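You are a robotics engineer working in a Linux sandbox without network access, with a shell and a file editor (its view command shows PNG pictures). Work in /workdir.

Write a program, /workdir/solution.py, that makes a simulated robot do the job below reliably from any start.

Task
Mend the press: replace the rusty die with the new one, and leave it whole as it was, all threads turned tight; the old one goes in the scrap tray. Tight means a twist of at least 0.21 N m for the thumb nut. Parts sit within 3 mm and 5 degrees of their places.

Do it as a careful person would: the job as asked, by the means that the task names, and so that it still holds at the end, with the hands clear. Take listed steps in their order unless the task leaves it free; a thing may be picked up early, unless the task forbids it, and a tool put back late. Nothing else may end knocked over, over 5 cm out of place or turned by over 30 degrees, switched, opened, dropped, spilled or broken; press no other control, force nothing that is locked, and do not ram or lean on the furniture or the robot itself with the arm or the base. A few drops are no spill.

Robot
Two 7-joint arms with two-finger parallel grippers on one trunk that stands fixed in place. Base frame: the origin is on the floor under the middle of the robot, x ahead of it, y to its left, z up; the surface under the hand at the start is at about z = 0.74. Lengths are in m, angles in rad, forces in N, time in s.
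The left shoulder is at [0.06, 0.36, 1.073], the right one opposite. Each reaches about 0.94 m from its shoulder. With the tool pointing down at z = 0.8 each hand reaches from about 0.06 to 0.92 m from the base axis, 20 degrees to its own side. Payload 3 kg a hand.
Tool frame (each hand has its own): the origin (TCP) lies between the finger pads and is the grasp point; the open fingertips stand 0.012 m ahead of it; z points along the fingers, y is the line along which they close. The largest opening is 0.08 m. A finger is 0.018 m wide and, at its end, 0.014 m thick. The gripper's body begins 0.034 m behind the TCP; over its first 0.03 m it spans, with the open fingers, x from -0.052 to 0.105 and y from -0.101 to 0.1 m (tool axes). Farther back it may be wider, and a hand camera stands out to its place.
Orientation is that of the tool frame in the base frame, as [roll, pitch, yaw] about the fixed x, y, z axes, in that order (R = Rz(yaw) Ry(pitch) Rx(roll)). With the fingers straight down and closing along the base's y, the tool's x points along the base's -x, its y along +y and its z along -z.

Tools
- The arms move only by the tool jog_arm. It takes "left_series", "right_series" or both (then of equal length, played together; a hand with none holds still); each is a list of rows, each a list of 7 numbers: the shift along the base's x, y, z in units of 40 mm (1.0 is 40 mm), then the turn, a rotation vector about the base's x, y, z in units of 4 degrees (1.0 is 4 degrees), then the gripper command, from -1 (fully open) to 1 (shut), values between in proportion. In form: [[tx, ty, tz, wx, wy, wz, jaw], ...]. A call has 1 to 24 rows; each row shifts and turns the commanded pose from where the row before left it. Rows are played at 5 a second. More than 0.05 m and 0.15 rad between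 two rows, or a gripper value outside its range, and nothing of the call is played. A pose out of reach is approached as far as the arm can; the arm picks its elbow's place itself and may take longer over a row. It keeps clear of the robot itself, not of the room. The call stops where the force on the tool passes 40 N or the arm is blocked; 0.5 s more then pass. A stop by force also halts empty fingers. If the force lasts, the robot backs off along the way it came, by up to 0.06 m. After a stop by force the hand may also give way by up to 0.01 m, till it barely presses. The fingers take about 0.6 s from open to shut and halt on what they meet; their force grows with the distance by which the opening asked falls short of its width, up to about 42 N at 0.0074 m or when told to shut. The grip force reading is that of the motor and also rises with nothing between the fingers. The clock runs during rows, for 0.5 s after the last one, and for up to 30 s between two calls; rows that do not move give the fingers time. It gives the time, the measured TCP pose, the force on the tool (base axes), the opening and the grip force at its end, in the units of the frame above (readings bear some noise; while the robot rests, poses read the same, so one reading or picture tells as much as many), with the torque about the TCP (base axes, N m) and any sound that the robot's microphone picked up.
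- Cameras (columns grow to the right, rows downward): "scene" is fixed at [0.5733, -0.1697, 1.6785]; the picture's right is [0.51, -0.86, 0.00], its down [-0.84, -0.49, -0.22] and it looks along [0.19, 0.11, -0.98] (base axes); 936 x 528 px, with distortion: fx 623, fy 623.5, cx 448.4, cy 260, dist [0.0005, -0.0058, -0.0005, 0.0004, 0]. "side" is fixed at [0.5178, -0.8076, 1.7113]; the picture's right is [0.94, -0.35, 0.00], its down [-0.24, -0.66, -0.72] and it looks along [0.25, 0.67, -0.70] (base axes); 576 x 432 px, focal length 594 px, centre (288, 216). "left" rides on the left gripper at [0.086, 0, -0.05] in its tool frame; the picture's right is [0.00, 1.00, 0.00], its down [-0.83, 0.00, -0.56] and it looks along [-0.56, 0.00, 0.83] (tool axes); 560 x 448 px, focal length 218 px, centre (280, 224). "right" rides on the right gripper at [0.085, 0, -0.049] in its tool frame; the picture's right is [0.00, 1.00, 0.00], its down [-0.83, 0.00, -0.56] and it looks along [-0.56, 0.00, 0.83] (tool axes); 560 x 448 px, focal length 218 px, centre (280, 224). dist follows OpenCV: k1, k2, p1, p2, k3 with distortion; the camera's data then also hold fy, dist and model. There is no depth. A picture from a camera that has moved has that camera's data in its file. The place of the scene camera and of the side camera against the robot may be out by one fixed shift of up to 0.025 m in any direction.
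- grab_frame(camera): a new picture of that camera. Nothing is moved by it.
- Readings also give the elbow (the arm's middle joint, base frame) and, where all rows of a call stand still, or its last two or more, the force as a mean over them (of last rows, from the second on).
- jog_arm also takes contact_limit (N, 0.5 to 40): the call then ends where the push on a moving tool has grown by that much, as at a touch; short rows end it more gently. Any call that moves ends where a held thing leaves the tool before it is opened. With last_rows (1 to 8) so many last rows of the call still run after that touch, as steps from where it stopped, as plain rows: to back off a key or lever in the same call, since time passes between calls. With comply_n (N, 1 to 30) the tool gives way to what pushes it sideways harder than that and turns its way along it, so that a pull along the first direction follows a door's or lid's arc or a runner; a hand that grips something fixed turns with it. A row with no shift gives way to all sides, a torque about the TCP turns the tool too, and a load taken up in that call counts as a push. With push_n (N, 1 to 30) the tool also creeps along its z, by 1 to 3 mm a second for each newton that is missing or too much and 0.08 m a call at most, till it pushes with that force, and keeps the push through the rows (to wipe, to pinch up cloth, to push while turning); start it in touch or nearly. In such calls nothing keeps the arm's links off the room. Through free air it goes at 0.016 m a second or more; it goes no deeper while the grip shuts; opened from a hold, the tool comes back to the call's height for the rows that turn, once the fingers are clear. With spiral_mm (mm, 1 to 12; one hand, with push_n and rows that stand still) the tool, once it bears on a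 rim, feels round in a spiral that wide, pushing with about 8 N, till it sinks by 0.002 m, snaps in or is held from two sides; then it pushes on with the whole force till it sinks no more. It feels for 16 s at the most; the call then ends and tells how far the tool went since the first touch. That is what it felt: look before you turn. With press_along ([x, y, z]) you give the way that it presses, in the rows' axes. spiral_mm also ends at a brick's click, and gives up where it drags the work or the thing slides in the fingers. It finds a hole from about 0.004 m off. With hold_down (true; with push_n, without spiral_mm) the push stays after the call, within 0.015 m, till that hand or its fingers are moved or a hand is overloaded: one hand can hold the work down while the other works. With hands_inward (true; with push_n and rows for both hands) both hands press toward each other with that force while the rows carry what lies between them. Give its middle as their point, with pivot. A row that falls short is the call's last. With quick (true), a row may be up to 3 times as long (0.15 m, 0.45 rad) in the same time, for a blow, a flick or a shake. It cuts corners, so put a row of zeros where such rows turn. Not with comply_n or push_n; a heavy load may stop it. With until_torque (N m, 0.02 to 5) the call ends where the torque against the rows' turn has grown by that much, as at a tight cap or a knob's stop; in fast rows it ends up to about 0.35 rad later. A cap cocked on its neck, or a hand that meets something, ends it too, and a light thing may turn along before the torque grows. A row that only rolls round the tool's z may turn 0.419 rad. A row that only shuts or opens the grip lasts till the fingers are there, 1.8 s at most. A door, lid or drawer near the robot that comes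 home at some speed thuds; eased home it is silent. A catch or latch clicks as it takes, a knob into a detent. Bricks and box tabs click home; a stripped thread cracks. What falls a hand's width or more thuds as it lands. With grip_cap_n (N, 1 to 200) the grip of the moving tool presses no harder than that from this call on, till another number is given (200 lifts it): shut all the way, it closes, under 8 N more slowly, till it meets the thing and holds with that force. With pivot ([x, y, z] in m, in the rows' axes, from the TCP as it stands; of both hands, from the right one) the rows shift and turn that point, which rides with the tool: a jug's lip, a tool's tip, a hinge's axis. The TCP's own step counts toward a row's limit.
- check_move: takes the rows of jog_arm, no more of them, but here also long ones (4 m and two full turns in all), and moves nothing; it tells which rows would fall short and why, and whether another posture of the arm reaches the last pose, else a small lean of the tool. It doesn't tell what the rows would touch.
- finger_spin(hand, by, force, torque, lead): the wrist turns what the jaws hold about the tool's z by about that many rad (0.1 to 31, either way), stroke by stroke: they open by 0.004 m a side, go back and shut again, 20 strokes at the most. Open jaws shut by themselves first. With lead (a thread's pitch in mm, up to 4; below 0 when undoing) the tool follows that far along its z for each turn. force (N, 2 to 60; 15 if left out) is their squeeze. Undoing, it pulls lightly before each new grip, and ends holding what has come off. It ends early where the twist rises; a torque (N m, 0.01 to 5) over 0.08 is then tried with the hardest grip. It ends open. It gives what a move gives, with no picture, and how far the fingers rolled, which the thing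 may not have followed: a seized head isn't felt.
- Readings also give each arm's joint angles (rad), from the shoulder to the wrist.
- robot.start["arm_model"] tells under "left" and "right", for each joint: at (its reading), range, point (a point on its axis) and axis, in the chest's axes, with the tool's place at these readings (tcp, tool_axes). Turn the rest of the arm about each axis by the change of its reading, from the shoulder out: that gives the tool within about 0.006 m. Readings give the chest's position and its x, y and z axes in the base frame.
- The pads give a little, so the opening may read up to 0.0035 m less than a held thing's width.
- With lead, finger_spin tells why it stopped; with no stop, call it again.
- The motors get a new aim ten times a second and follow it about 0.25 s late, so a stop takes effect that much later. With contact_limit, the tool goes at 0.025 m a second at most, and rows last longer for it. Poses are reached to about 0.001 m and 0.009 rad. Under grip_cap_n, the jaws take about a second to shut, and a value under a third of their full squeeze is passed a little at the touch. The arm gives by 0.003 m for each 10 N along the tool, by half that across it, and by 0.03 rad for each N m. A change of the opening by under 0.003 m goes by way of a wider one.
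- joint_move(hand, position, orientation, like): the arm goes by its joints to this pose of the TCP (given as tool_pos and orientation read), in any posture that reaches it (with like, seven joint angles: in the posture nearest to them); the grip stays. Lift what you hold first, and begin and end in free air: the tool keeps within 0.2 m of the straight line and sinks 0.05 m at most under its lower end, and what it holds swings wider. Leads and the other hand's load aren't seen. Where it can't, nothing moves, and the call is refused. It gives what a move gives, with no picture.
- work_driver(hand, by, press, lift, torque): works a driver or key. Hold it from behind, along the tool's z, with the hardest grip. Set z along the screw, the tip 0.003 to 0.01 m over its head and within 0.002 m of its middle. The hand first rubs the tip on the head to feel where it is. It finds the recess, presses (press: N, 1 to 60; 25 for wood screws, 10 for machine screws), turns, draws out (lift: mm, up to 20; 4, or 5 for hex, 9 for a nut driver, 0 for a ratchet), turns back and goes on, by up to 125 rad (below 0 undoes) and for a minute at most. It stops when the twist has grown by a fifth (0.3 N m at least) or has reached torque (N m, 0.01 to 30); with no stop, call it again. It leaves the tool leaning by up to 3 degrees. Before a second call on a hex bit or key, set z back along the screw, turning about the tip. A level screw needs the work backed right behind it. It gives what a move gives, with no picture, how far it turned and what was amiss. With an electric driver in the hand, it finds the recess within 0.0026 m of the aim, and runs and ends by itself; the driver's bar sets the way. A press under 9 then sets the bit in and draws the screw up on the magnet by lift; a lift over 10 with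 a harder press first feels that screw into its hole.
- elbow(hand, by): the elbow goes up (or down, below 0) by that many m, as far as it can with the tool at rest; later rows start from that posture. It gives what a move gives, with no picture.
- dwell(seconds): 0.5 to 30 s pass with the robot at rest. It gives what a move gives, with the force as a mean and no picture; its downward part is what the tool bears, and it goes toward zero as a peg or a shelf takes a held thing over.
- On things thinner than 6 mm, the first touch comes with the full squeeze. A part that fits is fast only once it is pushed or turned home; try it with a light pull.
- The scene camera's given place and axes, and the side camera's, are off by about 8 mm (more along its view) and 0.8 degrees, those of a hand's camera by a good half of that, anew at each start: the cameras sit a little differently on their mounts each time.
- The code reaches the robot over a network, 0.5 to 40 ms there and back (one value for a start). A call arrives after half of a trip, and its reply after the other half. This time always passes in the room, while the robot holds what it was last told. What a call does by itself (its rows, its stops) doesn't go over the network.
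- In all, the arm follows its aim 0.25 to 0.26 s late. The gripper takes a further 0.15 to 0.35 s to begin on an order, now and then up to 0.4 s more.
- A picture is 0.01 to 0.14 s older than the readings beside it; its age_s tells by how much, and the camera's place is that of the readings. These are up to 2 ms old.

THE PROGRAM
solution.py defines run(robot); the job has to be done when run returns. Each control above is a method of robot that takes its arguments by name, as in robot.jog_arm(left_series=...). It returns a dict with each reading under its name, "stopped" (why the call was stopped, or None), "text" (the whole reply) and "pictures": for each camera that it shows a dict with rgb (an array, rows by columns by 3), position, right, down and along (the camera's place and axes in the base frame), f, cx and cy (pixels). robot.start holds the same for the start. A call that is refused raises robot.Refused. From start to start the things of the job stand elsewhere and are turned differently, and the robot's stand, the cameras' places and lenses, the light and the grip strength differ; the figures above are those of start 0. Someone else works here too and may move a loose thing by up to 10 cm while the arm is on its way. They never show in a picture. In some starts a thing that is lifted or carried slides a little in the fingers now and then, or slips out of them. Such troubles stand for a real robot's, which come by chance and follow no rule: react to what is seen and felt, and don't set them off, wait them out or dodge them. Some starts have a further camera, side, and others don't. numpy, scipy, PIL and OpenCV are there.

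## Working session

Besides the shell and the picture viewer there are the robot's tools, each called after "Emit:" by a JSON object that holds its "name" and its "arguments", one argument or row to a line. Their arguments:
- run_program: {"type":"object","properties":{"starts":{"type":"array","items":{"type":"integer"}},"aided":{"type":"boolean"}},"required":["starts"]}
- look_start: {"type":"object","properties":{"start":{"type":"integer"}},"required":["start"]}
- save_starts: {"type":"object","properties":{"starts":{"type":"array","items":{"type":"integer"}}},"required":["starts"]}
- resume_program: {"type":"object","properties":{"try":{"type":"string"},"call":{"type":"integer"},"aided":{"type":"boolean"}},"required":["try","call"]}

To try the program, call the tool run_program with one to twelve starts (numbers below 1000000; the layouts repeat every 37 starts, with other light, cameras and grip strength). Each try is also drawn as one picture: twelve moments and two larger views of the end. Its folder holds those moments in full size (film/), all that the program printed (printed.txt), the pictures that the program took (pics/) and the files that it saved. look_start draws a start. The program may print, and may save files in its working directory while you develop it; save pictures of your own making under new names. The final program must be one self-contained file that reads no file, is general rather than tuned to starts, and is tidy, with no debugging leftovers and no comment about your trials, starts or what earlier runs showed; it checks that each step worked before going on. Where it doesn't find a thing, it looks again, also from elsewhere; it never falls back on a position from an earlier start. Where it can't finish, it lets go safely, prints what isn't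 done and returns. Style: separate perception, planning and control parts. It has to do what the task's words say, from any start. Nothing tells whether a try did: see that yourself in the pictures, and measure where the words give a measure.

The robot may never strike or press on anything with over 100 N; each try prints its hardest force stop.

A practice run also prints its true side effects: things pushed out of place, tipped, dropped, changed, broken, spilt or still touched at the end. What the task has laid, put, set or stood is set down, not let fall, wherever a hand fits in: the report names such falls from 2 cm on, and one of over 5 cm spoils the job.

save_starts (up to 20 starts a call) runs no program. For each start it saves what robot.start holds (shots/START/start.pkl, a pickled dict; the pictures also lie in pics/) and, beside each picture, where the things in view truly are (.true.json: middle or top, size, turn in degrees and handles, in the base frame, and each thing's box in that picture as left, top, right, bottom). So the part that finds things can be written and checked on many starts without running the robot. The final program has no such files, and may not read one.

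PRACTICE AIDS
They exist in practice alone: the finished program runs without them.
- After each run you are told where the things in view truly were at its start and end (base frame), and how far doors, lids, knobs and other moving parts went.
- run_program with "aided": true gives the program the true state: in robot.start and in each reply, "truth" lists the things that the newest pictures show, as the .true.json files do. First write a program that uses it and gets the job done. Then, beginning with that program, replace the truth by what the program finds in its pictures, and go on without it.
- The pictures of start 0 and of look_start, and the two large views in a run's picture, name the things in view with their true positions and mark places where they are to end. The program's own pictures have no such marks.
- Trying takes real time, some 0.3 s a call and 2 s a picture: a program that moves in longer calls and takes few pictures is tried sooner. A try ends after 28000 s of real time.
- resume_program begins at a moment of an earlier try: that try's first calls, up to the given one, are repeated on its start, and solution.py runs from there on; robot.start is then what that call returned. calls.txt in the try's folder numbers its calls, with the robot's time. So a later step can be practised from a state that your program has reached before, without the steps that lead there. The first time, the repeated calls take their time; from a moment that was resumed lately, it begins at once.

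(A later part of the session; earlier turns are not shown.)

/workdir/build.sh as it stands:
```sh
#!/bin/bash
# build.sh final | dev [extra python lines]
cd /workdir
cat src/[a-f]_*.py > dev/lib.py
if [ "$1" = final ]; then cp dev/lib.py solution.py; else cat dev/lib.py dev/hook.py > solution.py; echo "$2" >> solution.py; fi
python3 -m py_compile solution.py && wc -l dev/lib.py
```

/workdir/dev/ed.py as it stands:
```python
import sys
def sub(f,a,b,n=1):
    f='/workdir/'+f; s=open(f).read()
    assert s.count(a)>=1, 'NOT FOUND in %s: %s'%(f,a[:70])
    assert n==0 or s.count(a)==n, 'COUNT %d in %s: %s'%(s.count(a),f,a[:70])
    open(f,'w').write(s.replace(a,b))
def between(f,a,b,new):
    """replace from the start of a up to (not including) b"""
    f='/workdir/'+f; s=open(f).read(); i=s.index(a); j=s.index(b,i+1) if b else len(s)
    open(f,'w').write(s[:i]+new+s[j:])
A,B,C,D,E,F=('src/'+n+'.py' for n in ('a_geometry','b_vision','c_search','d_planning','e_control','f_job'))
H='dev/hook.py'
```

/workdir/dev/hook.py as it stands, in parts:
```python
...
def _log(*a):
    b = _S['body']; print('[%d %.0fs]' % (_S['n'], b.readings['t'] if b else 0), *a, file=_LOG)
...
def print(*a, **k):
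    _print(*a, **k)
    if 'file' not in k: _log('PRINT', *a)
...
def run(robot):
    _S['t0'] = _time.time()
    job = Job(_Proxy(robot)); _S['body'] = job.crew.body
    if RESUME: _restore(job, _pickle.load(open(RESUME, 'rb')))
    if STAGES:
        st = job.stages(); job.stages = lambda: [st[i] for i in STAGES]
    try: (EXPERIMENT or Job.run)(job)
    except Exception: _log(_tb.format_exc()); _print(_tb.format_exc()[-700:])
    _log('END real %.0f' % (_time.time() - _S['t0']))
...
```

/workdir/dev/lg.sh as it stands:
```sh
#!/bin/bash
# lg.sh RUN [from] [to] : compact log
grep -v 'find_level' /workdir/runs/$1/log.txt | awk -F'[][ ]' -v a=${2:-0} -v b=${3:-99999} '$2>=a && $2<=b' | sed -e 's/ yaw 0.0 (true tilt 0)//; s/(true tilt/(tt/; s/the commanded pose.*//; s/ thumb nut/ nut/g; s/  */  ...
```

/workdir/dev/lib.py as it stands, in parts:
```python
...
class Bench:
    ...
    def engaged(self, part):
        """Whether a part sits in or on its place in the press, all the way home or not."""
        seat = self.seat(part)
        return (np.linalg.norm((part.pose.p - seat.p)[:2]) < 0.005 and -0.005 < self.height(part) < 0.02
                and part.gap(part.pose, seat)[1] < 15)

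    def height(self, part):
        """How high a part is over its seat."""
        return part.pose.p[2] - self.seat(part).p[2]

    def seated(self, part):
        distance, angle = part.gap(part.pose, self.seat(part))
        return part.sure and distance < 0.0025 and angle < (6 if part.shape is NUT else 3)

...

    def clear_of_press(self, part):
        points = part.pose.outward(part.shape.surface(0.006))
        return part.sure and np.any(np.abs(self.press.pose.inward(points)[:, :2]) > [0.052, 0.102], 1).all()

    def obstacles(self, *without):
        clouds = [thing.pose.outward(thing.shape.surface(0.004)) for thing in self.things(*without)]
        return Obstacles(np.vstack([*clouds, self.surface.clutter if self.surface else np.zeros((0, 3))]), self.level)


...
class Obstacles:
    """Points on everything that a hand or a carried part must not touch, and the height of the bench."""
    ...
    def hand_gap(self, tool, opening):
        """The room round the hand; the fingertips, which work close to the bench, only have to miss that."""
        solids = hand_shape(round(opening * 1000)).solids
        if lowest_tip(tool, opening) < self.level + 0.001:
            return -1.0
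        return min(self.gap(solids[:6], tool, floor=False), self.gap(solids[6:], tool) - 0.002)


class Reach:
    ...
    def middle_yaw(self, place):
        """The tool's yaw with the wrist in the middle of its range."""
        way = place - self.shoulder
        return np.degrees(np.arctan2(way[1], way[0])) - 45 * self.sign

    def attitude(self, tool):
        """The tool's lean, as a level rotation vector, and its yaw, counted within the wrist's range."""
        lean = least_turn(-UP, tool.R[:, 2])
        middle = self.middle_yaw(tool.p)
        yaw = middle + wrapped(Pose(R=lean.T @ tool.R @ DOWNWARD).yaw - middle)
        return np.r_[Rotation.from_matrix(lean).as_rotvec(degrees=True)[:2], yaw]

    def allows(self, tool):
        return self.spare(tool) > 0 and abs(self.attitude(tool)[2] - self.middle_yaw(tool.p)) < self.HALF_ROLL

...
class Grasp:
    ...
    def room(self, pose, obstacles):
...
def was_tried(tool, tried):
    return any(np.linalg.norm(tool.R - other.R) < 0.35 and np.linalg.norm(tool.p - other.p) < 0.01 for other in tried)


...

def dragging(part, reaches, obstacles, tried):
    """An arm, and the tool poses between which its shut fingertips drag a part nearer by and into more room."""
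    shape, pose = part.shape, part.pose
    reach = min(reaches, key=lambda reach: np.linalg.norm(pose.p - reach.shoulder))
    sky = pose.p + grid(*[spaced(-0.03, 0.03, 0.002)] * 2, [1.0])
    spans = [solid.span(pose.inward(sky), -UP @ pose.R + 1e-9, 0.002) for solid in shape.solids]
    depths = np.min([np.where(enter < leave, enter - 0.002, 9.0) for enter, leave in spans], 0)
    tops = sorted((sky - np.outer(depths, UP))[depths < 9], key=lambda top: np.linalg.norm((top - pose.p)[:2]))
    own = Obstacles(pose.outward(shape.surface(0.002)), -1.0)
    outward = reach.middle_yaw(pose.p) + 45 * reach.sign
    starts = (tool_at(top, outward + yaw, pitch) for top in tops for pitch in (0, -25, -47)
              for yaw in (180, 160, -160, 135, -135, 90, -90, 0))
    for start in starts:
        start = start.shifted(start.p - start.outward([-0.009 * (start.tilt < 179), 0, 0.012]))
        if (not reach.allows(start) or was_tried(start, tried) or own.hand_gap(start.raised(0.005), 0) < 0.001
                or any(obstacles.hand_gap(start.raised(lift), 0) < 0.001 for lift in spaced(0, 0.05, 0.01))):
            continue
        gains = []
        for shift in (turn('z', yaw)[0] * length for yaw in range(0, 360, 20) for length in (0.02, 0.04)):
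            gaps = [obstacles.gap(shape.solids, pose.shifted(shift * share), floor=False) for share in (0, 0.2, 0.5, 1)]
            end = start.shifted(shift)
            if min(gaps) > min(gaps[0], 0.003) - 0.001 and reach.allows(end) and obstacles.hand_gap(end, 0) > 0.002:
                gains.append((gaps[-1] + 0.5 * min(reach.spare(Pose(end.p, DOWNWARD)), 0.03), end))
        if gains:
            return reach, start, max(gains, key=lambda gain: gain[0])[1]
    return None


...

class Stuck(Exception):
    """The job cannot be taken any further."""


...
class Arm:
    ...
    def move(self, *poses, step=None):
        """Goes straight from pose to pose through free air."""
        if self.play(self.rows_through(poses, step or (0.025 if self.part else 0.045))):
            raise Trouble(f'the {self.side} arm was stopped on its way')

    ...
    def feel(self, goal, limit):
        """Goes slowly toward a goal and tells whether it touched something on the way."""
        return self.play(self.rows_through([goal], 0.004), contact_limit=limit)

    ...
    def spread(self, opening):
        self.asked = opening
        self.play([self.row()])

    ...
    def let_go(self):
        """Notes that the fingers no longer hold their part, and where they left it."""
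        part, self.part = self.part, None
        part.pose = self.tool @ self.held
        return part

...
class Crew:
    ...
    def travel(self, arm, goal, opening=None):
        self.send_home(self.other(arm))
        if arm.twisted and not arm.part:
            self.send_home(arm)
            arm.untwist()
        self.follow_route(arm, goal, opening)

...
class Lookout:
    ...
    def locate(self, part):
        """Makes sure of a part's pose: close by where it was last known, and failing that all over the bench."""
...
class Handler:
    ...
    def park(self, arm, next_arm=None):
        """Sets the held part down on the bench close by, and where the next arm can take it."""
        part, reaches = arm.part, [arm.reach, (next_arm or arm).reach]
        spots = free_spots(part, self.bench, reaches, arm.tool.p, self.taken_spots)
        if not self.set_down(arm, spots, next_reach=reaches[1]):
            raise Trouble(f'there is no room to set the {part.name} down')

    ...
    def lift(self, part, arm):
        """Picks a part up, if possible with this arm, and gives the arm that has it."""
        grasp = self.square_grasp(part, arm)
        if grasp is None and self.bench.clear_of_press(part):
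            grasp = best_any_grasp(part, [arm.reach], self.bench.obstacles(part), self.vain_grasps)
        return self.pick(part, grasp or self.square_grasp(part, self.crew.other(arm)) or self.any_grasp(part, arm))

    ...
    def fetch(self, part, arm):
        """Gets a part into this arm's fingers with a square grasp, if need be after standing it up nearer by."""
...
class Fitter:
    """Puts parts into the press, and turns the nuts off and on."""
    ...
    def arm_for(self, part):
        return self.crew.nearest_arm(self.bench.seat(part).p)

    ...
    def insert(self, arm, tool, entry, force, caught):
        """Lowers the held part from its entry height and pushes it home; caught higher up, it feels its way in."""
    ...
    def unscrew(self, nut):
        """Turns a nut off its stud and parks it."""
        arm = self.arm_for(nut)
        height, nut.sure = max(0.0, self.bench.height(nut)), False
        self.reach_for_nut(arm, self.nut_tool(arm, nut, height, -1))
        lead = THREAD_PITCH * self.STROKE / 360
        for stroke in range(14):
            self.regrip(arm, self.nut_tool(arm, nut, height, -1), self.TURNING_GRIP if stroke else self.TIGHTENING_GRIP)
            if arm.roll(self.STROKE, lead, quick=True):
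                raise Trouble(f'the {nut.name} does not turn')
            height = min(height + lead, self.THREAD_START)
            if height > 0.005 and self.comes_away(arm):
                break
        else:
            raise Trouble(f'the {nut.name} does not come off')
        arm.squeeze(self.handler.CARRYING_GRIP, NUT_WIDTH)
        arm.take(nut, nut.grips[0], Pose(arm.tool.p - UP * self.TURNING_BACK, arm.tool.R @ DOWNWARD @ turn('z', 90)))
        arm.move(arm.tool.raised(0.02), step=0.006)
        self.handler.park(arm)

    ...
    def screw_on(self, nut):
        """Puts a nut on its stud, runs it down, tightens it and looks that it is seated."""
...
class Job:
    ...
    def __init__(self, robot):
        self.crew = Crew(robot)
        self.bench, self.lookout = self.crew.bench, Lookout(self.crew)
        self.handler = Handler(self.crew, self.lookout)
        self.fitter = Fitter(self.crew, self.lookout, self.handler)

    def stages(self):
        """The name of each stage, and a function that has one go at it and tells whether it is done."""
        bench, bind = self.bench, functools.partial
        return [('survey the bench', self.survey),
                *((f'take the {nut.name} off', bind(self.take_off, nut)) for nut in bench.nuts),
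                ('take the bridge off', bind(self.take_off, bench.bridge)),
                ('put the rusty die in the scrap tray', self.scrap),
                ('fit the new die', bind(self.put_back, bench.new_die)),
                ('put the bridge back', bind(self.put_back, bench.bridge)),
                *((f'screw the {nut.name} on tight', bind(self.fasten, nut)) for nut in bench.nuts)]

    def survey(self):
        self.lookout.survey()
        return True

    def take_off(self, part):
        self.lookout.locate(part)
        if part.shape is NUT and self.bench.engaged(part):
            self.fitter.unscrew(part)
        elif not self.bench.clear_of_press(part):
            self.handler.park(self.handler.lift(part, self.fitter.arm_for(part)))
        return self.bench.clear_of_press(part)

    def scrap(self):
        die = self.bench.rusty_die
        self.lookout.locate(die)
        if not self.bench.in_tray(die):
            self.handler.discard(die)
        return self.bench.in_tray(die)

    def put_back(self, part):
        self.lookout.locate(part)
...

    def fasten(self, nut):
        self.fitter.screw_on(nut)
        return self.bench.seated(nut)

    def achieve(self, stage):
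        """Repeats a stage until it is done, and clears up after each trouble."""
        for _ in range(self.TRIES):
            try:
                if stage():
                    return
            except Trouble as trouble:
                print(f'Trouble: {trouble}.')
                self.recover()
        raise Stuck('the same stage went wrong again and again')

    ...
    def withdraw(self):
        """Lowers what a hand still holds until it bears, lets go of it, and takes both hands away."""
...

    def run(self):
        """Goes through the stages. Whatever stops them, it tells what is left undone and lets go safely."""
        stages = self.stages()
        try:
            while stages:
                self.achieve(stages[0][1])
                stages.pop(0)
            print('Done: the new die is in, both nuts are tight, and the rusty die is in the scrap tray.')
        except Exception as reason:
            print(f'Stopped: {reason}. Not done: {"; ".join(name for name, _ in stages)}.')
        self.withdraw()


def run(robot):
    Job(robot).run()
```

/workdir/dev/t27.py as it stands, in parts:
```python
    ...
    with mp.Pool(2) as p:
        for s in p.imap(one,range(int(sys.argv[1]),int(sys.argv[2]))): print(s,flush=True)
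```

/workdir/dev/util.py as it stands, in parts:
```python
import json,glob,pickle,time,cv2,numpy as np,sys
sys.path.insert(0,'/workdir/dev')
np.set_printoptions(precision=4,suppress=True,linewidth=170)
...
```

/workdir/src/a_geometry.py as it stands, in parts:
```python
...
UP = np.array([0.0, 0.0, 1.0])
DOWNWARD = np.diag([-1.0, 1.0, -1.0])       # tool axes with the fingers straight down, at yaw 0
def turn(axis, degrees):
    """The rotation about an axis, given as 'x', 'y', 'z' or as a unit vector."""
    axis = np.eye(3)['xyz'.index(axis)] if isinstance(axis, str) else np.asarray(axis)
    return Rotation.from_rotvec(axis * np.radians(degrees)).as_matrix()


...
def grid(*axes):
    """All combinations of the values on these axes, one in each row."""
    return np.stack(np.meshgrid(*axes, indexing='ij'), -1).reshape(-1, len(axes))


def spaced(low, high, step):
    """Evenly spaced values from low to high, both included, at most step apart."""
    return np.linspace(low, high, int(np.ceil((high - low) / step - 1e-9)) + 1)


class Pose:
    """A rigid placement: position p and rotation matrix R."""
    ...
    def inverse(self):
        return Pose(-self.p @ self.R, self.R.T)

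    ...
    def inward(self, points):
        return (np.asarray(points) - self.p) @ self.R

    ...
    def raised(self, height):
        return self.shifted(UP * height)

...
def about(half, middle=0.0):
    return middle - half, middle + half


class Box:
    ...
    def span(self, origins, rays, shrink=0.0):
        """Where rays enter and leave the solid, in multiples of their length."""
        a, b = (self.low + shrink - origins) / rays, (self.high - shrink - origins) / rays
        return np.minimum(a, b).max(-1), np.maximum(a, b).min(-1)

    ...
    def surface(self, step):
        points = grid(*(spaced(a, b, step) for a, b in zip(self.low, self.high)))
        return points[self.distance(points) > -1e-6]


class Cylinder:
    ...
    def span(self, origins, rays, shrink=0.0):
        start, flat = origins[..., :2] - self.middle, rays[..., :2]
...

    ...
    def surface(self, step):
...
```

```bash
cd /workdir && cat > /tmp/e.py <<'EOF'
import sys; sys.path.insert(0,'/workdir/dev')
from ed import *
between(D,"def dragging(","        gains = []",'''def touches(part, reach):
    """Tool poses that set the shut fingertips on top of a part, those near its middle and with little lean first."""
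    pose = part.pose
    sky = pose.p + grid(*[spaced(-0.03, 0.03, 0.003)] * 2, [1.0])
    spans = [solid.span(pose.inward(sky), -UP @ pose.R + 1e-9, 0.002) for solid in part.shape.solids]
    depths = np.min([np.where(enter < leave, enter - 0.002, 9.0) for enter, leave in spans], 0)
    tops = sorted((sky - np.outer(depths, UP))[depths < 9], key=lambda top: np.linalg.norm((top - pose.p)[:2]))
    outward = reach.middle_yaw(pose.p) + 45 * reach.sign
    attitudes = [turn('z', outward + swing) @ turn('y', -lean) @ turn('z', yaw) @ DOWNWARD
                 for lean in (0, 12, 25, 35, 41, 47) for yaw in (180, 90, -90, 0) for swing in (0, 10, -10, 25, -25)]
    for top, R in itertools.product(tops, attitudes):
        corners = grid(about(0.009), about(0.014), [0.012]) @ R.T
        yield Pose(top - corners[corners[:, 2] < corners[:, 2].min() + 0.001].mean(0), R)


def dragging(part, reaches, obstacles, tried):
    """An arm, and the tool poses between which its shut fingertips drag a part nearer by and into more room."""
    shape, pose = part.shape, part.pose
    reach = min(reaches, key=lambda reach: np.linalg.norm(pose.p - reach.shoulder))
    own = Obstacles(pose.outward(shape.surface(0.002)), -1.0)
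    for start in touches(part, reach):
        if (not reach.allows(start) or was_tried(start, tried)
                or any(obstacles.hand_gap(start.raised(lift), 0) < 0.001 for lift in spaced(0, 0.05, 0.01))
                or own.hand_gap(start.raised(0.005), 0) < 0.001):
            continue
''')
sub(D,'''    def clear_of_press(self, part):''','''    def below_bridge(self, nut):
        return nut.sure and self.height(nut) < -0.03

    def clear_of_press(self, part):''')
sub(E,'''class Stuck(Exception):''','''class Setback(Exception):
    """Steps that were done have to be undone and done again."""


class Stuck(Exception):''')
between(F,"    def stages(self):","    def scrap(self):",'''    def stages(self):
        """The name of each stage, and a function that has one go at it and tells whether it is done."""
        bench, bind = self.bench, functools.partial
        return [('survey the bench', self.survey),
                *((f'take the {nut.name} off', bind(self.take_off, nut)) for nut in bench.nuts),
                *((f'set the {part.name} aside', bind(self.set_aside, part)) for part in (bench.bridge, *bench.nuts)),
                ('put the rusty die in the scrap tray', self.scrap),
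                ('fit the new die', bind(self.put_back, bench.new_die)),
                ('put the bridge back', bind(self.put_back, bench.bridge)),
                *((f'screw the {nut.name} on tight', bind(self.fasten, nut)) for nut in bench.nuts)]

    def survey(self):
        self.lookout.survey()
        return True

    def take_off(self, nut):
        """Frees the bridge of a nut; one that has fallen on the press's base stays there until there is more room."""
        self.lookout.locate(nut)
        if self.bench.engaged(nut):
            self.fitter.unscrew(nut)
        elif not self.bench.below_bridge(nut):
            self.set_aside(nut)
        return self.bench.below_bridge(nut)

    def set_aside(self, part):
        self.lookout.locate(part)
        if not self.bench.clear_of_press(part):
            self.handler.park(self.handler.lift(part, self.fitter.arm_for(part)))
        return self.bench.clear_of_press(part)

''')
between(F,"    def fasten(self, nut):","    def achieve(",'''    def fasten(self, nut):
        self.lookout.locate(nut)
        hemmed_in = self.bench.below_bridge(nut) and not self.bench.clear_of_press(nut)
        self.fumbles = self.fumbles + 1 if hemmed_in else 0
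        if self.fumbles > 3:
            raise Setback(f'the {nut.name} cannot be taken from the press with the bridge on')
        self.fitter.screw_on(nut)
        return self.bench.seated(nut)

''')
sub(F,'''        arm = self.arm_for(nut)
        self.lookout.locate(nut)
        if self.bench.engaged(nut):
            self.reach_for_nut''','''        arm = self.arm_for(nut)
        if self.bench.engaged(nut):
            self.reach_for_nut''')
sub(F,'''        self.fitter = Fitter(self.crew, self.lookout, self.handler)
''','''        self.fitter = Fitter(self.crew, self.lookout, self.handler)
        self.undone = self.stages()
        self.fumbles = 0            # how often in a row a nut was found lying on the press's base
''')
between(F,"    def run(self):","def run(robot):",'''    def work_through(self):
        while self.undone:
            try:
                self.achieve(self.undone[0][1])
                self.undone.pop(0)
            except Setback as setback:
                print(f'Setback: {setback}.')
                self.undone = self.stages()[1:]

    def run(self):
        """Goes through the stages. Whatever stops them, it tells what is left undone and lets go safely."""
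        try:
            self.work_through()
            print('Done: the new die is in, both nuts are tight, and the rusty die is in the scrap tray.')
        except Exception as reason:
            print(f'Stopped: {reason}. Not done: {"; ".join(name for name, _ in self.undone)}.')
        self.withdraw()


''')
sub(H,"st = job.stages(); job.stages = lambda: [st[i] for i in STAGES]","job.undone = [job.undone[i] for i in STAGES]")
EOF
python3 /tmp/e.py && ./build.sh dev "" && cd dev && sed -i 's/for s in p.imap(one,range(int(sys.argv\[1\]),int(sys.argv\[2\])))/for s in p.imap(one,map(int,sys.argv[1:]))/' t27.py t28.py && OMP_NUM_THREADS=1 timeout 280 python3 t28.py $(grep -v grasp /tmp/t28.out | cut -d' ' -f1); OMP_NUM_THREADS=1 timeout 280 python3 t27.py 2 3 10 11 23 24
```

```text
2091 dev/lib.py
5 146 rel [0.889 0.007] yaw -87 DRAG [ -13.  -33. -201.] by [-0.015  0.013  0.   ]
8 149 rel [0.887 0.034] yaw 70 DRAG [ -16.  -38. -202.] by [-0.007  0.039  0.   ]
15 158 rel [0.876 0.011] yaw 62 DRAG [ 12. -33. 201.] by [-0.003  0.02   0.   ]
18 161 rel [ 0.844 -0.032] yaw 51 DRAG [  -6.  -24. -194.] by [0.007 0.039 0.   ]
26 145 rel [0.878 0.01 ] yaw -81 DRAG [ 10. -40. 193.] by [ 0.007 -0.039  0.   ]
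40 161 rel [ 0.88  -0.042] yaw -10 DRAG [ 16. -38. 203.] by [-0.01  -0.017  0.   ]
41 162 rel [0.891 0.025] yaw 63 DRAG [ -16.  -38. -203.] by [-0.015  0.013  0.   ]
58 157 rel [ 0.902 -0.11 ] yaw 49 DRAG [ 11. -33. 199.] by [-0.02  -0.035  0.   ]
62 161 rel [ 0.867 -0.018] yaw -39 DRAG [ -14.  -32. -203.] by [-0.01  -0.017  0.   ]
66 139 rel [ 0.902 -0.042] yaw 13 DRAG [ 14. -39. 200.] by [-0.02  -0.035  0.   ]
70 145 rel [ 0.906 -0.022] yaw 82 DRAG [ 15. -38. 201.] by [-0.02  -0.035  0.   ]
82 159 rel [0.91  0.028] yaw 39 DRAG [ -11.  -39. -196.] by [-0.019 -0.007  0.   ]
103 158 rel [0.895 0.029] yaw 19 DRAG [ 15. -38. 201.] by [-0.02   0.035  0.   ]
104 159 rel [ 0.892 -0.042] yaw 39 DRAG [ -15.  -38. -201.] by [-0.019  0.007  0.   ]
116 147 rel [ 0.905 -0.122] yaw -72 DRAG [  9. -46. 191.] by [-0.02  -0.035  0.   ]
118 149 rel [0.902 0.063] yaw 50 DRAG [ -16.  -44. -200.] by [-0.003  0.02   0.   ]
119 150 rel [ 0.905 -0.025] yaw -33 NOTHING
124 157 rel [ 0.886 -0.002] yaw -6 DRAG [ -13.  -33. -202.] by [-0.007  0.039  0.   ]
125 158 rel [0.886 0.035] yaw 58 DRAG [ 15. -38. 202.] by [-0.02   0.035  0.   ]
127 160 rel [0.906 0.01 ] yaw 48 NOTHING
129 162 rel [ 0.898 -0.006] yaw -37 DRAG [  9. -40. 192.] by [-0.01   0.017  0.   ]
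132 139 rel [0.897 0.019] yaw -70 NOTHING
148 159 rel [ 0.87  -0.104] yaw -47 DRAG [ 14. -32. 203.] by [-0.02  -0.035  0.   ]
158 145 rel [ 0.907 -0.005] yaw -73 NOTHING
159 146 rel [ 0.889 -0.092] yaw 65 DRAG [ 12. -33. 200.] by [-0.02   0.035  0.   ]
174 163 rel [0.901 0.018] yaw -14 NOTHING
179 144 rel [0.901 0.064] yaw -7 NOTHING
181 146 rel [ 0.886 -0.087] yaw 81 DRAG [ 12. -33. 200.] by [-0.02   0.035  0.   ]
184 149 rel [0.879 0.005] yaw 43 DRAG [  9. -40. 193.] by [ 0.007 -0.039  0.   ]
197 164 rel [ 0.903 -0.002] yaw -36 DRAG [  9. -40. 192.] by [-0.003 -0.02   0.   ]
198 139 rel [0.888 0.013] yaw 16 DRAG [  9. -40. 193.] by [-0.003 -0.02   0.   ]
2 rel [0.042 0.009] tilt 180 axis [0. 0.] DRAG [  0. -12.  90.] by [ 0.003 -0.02   0.   ] 39s
3 rel [0.042 0.056] tilt 180 axis [ 0. -0.] DRAG [ -1. -12.  -3.] by [ 0.007 -0.039  0.   ] 28s
10 rel [0.042 0.014] tilt 180 axis [ 0. -0.] DRAG [ -9.  -8. -48.] by [0.003 0.02  0.   ] 29s
11 rel [0.045 0.007] tilt 0 axis [0. 0.] DRAG [  0. -25.  90.] by [-0.003 -0.02   0.   ] 29s
23 rel [0.043 0.02 ] tilt 180 axis [-0.  0.] NOTHING 40s
24 rel [0.036 0.049] tilt 90 axis [0.6 0.8] DRAG [  4. -11. 202.] by [ 0.01  -0.017  0.   ] 13s
```

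```bash
cd /workdir && grep '=====' runs/036_start156/log.txt | cut -c1-80; grep '=====' runs/035_start147/log.txt | cut -c1-80
```

```text
[0 0s] ===== survey [] real 0
[27 57s] ===== take_off ['right thumb nut'] real 182
[92 202s] ===== take_off ['left thumb nut'] real 271
[144 305s] ===== take_off ['bridge'] real 336
[157 331s] ===== scrap [] real 355
[191 376s] ===== put_back ['new die'] real 385
[227 438s] ===== put_back ['bridge'] real 457
[242 460s] ===== fasten ['right thumb nut'] real 478
[328 599s] ===== fasten ['left thumb nut'] real 579
[0 0s] ===== survey [] real 0
[26 57s] ===== take_off ['right thumb nut'] real 172
[81 186s] ===== take_off ['left thumb nut'] real 285
[143 289s] ===== take_off ['bridge'] real 387
[157 313s] ===== scrap [] real 417
[171 333s] ===== put_back ['new die'] real 436
[211 404s] ===== put_back ['bridge'] real 490
[227 428s] ===== fasten ['right thumb nut'] real 513
[293 538s] ===== fasten ['left thumb nut'] real 586
```

```bash
cd /workdir && ./build.sh dev "
RESUME='/workdir/runs/036_start156/state0227.pkl'; STAGES=[8,9,10]
def EXPERIMENT(job):
    b,h=job.bench,job.handler; nut=b.nuts[1]; arm=job.crew.arms['left']
    h.fetch(nut,arm)
    spots=[b.press.pose.outward([x,y,0.012]) for x,y in ((0.038,0.07),(0.04,0.075),(0.04,0.08),(0.04,0.085))]
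    _log('PLACED',h.set_down(arm,spots,15)); nut.sure=False; job.lookout.locate(nut)
    job.run()
"
```

```text
2091 dev/lib.py
```

Emit:
{"name": "resume_program", "arguments": {
  "try": "036_start156",
  "call": 227,
  "aided": true
}}

```text
start 156: the program ran to its end; ended at 681 s after 114 calls; force stops 0; side effects: former nut0 is still touched; picture: runs/038_start156/film.png
truly, at the start (base frame, m): new die middle [0.8, -0.148, 0.753], turned 13.0 degrees; punch bridge middle [0.768, -0.015, 0.807], turned -90.0 degrees; thumb nut middle [0.768, 0.043, 0.815], turned -90.0 degrees; thumb nut middle [0.768, -0.073, 0.815], turned -90.0 degrees; rusty die middle [0.768, -0.015, 0.765], turned -90.0 degrees; former scrap top [0.828, 0.255, 0.744], turned -90.0 degrees; scrap tray middle [0.828, 0.255, 0.756], turned -90.0 degrees
truly, at the end (base frame, m): new die middle [0.768, -0.015, 0.765], turned -90.0 degrees; punch bridge middle [0.699, -0.311, 0.773], turned -90.0 degrees; thumb nut middle [0.619, 0.597, 0.978], turned -105.0 degrees; thumb nut middle [0.755, -0.185, 0.747], turned -80.0 degrees; rusty die middle [0.828, 0.255, 0.757], turned -130.0 degrees; former scrap top [0.828, 0.255, 0.744], turned -90.0 degrees; kitting block middle [0.818, -0.265, 0.749], turned -90.0 degrees; press leaflet middle [1.013, -0.058, 0.873], turned -87.0 degrees; parts bin middle [1.093, -0.485, 0.802], turned -87.0 degrees
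Traceback (most recent call last):
  File "solution.py", line 2192, in run
    try: (EXPERIMENT or Job.run)(job)
         ~~~~~~~~~~~~~~~~~~~~~~~^^^^^
  File "solution.py", line 2219, in EXPERIMENT
    _log('PLACED',h.set_down(arm,spots,15)); nut.sure=False; job.lookout.locate(nut)
                                                             ~~~~~~~~~~~~~~~~~~^^^^^
  File "solution.py", line 1618, in locate
    raise Stuck(f'the {part.name} is not to be seen')
<run_path>.Stuck: the left thumb nut is not to be seen
```

```bash
cd /workdir && cat > dev/exp_place.py <<'EOF'
def put_at(job, part, arm, spot):
    b,h=job.bench,job.handler
    h.fetch(part,arm); ob=b.obstacles(); best=[]
    out=arm.reach.middle_yaw(spot)+45*arm.reach.sign
    for lean in (5,10,15,20):
        for swing in (0,25,-25,50,-50):
            for yaw in range(0,360,10):
                R=turn('z',out+swing)@turn('y',-lean)@turn('z',yaw)@DOWNWARD; Rp=R@arm.held.R
                pose=Pose(spot-UP*(part.shape.surface(0.003)@Rp[2]).min()+UP*0.002,Rp); tool=pose@arm.held.inverse()
                if arm.reach.allows(tool): best.append((min(ob.hand_gap(tool.raised(z),arm.width+0.01) for z in (0,0.02,0.04))-lean*1e-4,tool))
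    g,tool=max(best,key=lambda x:x[0]); _log('PUT',g,arm.reach.attitude(tool))
    job.crew.travel(arm,tool.raised(0.05)); arm.move(tool.raised(0.015),step=0.01); arm.feel(tool,3)
    arm.let_go(); arm.spread(arm.width+0.01); arm.move(arm.tool.raised(0.06),step=0.01); part.sure=False
    job.lookout.locate(part)
EOF
./build.sh dev "$(cat dev/exp_place.py)
RESUME='/workdir/runs/036_start156/state0227.pkl'; STAGES=[8,9,10]
def EXPERIMENT(job):
    b=job.bench
    put_at(job,b.nuts[1],job.crew.arms['left'],b.press.pose.outward([0.04,0.072,0.012]))
    job.run()
"
```

```text
2091 dev/lib.py
```

Emit:
{"name": "resume_program", "arguments": {
  "try": "036_start156",
  "call": 227,
  "aided": true
}}

```text
start 156: the program ran to its end; ended at 1367 s after 450 calls; force stops 0; side effects: none; picture: runs/039_start156/film.png
truly, at the start (base frame, m): new die middle [0.8, -0.148, 0.753], turned 13.0 degrees; punch bridge middle [0.768, -0.015, 0.807], turned -90.0 degrees; thumb nut middle [0.768, 0.043, 0.815], turned -90.0 degrees; thumb nut middle [0.768, -0.073, 0.815], turned -90.0 degrees; rusty die middle [0.768, -0.015, 0.765], turned -90.0 degrees; former scrap top [0.828, 0.255, 0.744], turned -90.0 degrees; scrap tray middle [0.828, 0.255, 0.756], turned -90.0 degrees
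truly, at the end (base frame, m): new die middle [0.768, -0.015, 0.765], turned -90.0 degrees; punch bridge middle [0.768, -0.015, 0.807], turned -90.0 degrees; thumb nut middle [0.768, 0.043, 0.815], turned -106.0 degrees; thumb nut middle [0.768, -0.073, 0.815], turned -61.0 degrees; rusty die middle [0.828, 0.255, 0.757], turned -130.0 degrees; former scrap top [0.828, 0.255, 0.744], turned -90.0 degrees
Trouble: the left thumb nut lay where no hand could take it.
Trouble: the left thumb nut lay where no hand could take it.
Trouble: the left thumb nut lay where no hand could take it.
Setback: the left thumb nut cannot be taken from the press with the bridge on.
Trouble: the left thumb nut lay where no hand could take it.
Done: the new die is in, both nuts are tight, and the rusty die is in the scrap tray.
```

```bash
cd /workdir && W=170 dev/lg.sh 039_start156 | grep -v 'find_held\|best_placing' | head -60
```

```text
[3 446s] confirm left nut 0.55 gap 0.3 mm 0.0 deg [0.7057 0.1488 0.747 ] yaw 160.5 tilt 0.0 ERR [-0.3 -0.2 0. ]
[9 453s] PUT 0.002506935416915506 [-3.6614 -3.4051 22.9229]
[18 470s] recognise left nut [16, 18] 0.26/0.24 [0.7276 -0.0095 0.7671] yaw 60.2 tilt 92.5 ERR [-78.4 -65.5 8.1] (3.9s)
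[25 490s] recognise left nut [21, 23, 25] 0.26/0.25 [0.7217 -0.0274 0.7667] yaw 117.9 tilt 99.1 ERR [-84.3 -83.4 7.7] (4.8s)
[35 511s] recognise left nut [27, 29, 31, 33, 35] 0.65/0.40 [0.8064 0.0559 0.759 ] yaw -17.6 tilt 0.0 ERR [0.4 -0.1 0. ] (6.0s)
[44 536s] recognise left nut [38, 41, 43] 0.67/0.52 [0.8057 0.0558 0.759 ] yaw 7.8 tilt 0.0 ERR [-0.3 -0.2 0. ] ; 0.36/0.36 [0.6987 -0.302 0.781 ] yaw -14.3 tilt 0.0 ERR 
[48 551s] recognise left nut [46, 48] 0.39/0.36 [0.9485 0.1482 0.754 ] yaw -167.5 tilt 148.4 ERR [142.5 92.2 -5. ] (3.2s)
[54 560s] recognise left nut [50, 52, 54] 0.67/0.44 [0.8054 0.0548 0.759 ] yaw -3.3 tilt 0.0 ERR [-0.6 -1.2 0. ] (3.5s)
[64 579s] recognise left nut [56, 58, 60, 62, 64] 0.64/0.42 [0.8067 0.0557 0.759 ] yaw -14.8 tilt 0.0 ERR [0.7 -0.3 0. ] (7.3s)
[64 579s] ===== put_back ['bridge'] real 106
[67 595s] confirm bridge 0.69 gap 1.2 mm 0.1 deg [0.6986 -0.3111 0.773 ] yaw -0.1 tilt 0.0 ERR [-0.4 -0.1 0. ] yaw -0.1 (tt 0)
[81 615s] confirm bridge 0.74 gap 0.9 mm 0.3 deg [0.768 -0.0162 0.807 ] yaw 0.4 tilt 0.0 ERR [-0. -1.2 0. ] yaw 0.4 (tt 0)
[81 615s] ===== fasten ['right nut'] real 130
[83 618s] confirm right nut 0.58 gap 0.5 mm 0.0 deg [0.7553 -0.1852 0.747 ] yaw -73.1 tilt 0.0 ERR [0.3 -0.2 0. ]
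[162 746s] confirm right nut 0.61 gap 0.9 mm 0.0 deg [0.7675 -0.0741 0.815 ] yaw 0.1 tilt 0.0 ERR [-0.5 -1.1 0. ]
[162 746s] ===== fasten ['left nut'] real 219
[162 746s] best_any_grasp None (37.3s)
[162 746s] dragging left nut left [0.8098 0.0614 0.7839] att [-26. -24. 43.] by [-0.0306 0.0257 0. ] (6.6s)
[169 792s] PRINT Trouble: the left nut lay where no hand could take it.
[175 803s] recognise left nut [172, 175] 0.66/0.47 [0.8071 0.0533 0.759 ] yaw -8.9 tilt 0.0 ERR [0.1 0.3 0. ] (3.4s)
[175 803s] best_any_grasp None (40.6s)
[175 803s] dragging None (15.9s)
[175 803s] PRINT Trouble: the left nut lay where no hand could take it.
[180 840s] recognise left nut [178, 180] 0.66/0.47 [0.8067 0.0531 0.759 ] yaw 1.8 tilt 0.0 ERR [-0.3 0.1 0. ] (3.6s)
[180 840s] best_any_grasp None (40.6s)
[180 840s] dragging None (13.8s)
[180 840s] PRINT Trouble: the left nut lay where no hand could take it.
[185 875s] recognise left nut [183, 185] 0.63/0.46 [0.8068 0.0532 0.759 ] yaw -4.6 tilt 0.0 ERR [-0.2 0.2 0. ] (2.5s)
[185 875s] PRINT Setback: the left nut cannot be taken from the press with the bridge on.
[185 875s] ===== take_off ['right nut'] real 424
[246 990s] ===== take_off ['left nut'] real 487
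[246 990s] ===== set_aside ['bridge'] real 487
[260 1012s] ===== set_aside ['right nut'] real 502
[260 1012s] ===== set_aside ['left nut'] real 502
[260 1012s] best_any_grasp None (31.3s)
[260 1012s] dragging left nut left [0.8174 0.0479 0.7807] att [-9. -8. 43.] by [-0.0306 0.0257 0. ] (1.6s)
[267 1059s] PRINT Trouble: the left nut lay where no hand could take it.
[272 1066s] recognise left nut [270, 272] 0.67/0.44 [0.7775 0.0768 0.759 ] yaw -14.3 tilt 0.0 ERR [0.5 -0.2 0. ] (3.2s)
[272 1066s] best_any_grasp left nut left w 0.030 att [-5. 2. 68.] room 0.0027 spare 0.023 (4.6s)
[274 1078s] confirm left nut 0.54 gap 0.5 mm 0.0 deg [0.7774 0.0764 0.759 ] yaw 112.5 tilt 0.0 ERR [0.4 -0.6 0. ]
[288 1094s] ===== scrap [] real 571
[288 1094s] ===== put_back ['new die'] real 571
[288 1094s] ===== put_back ['bridge'] real 571
[291 1101s] confirm bridge 0.69 gap 1.0 mm 0.1 deg [0.7011 -0.321 0.773 ] yaw -0.1 tilt 0.0 ERR [0.1 -0. 0. ] yaw -0.1 (tt 0)
[307 1122s] confirm bridge 0.72 gap 0.3 mm 0.1 deg [0.7677 -0.0156 0.807 ] yaw 0.1 tilt 0.0 ERR [-0.3 -0.6 0. ] yaw 0.1 (tt 0)
[307 1122s] ===== fasten ['right nut'] real 590
[309 1125s] confirm right nut 0.60 gap 2.5 mm 0.0 deg [0.7108 -0.1802 0.747 ] yaw -82.6 tilt 0.0 ERR [-0.2 -0.2 0. ]
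[383 1246s] confirm right nut 0.59 gap 0.3 mm 0.0 deg [0.7679 -0.0735 0.815 ] yaw 0.1 tilt 0.0 ERR [-0.1 -0.5 0. ]
[383 1246s] ===== fasten ['left nut'] real 663
[386 1254s] confirm left nut 0.57 gap 0.6 mm 0.0 deg [0.7061 0.1524 0.747 ] yaw 112.5 tilt 0.0 ERR [0.1 0.4 0. ]
[449 1363s] confirm left nut 0.54 gap 0.7 mm 0.0 deg [0.7684 0.0425 0.815 ] yaw 0.1 tilt 0.0 ERR [0.4 -0.5 0. ]
[449 1363s] PRINT Done: the new die is in, both nuts are tight, and the rusty die is in the scrap tray.
[450 1367s] END real 729
```

```bash
cd /workdir && ls && cat build.sh && wc -l src/* && ls runs | tail -20
```

```text
__pycache__
build.sh
dev
ev
pics
runs
shots
solution.py
src
start0
view
#!/bin/bash
# build.sh final | dev [extra python lines]
cd /workdir
cat src/[a-f]_*.py > dev/lib.py
if [ "$1" = final ]; then cp dev/lib.py solution.py; else cat dev/lib.py dev/hook.py > solution.py; echo "$2" >> solution.py; fi
python3 -m py_compile solution.py && wc -l dev/lib.py
   352 src/a_geometry.py
   249 src/b_vision.py
   322 src/c_search.py
   374 src/d_planning.py
   178 src/e_control.py
   616 src/f_job.py
  2091 total
035_start147
035_start148
035_start149
035_start150
035_start151
035_start152
036_start153
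036_start154
036_start155
036_start156
036_start157
036_start158
036_start159
036_start160
036_start161
036_start162
036_start163
036_start164
038_start156
039_start156
```

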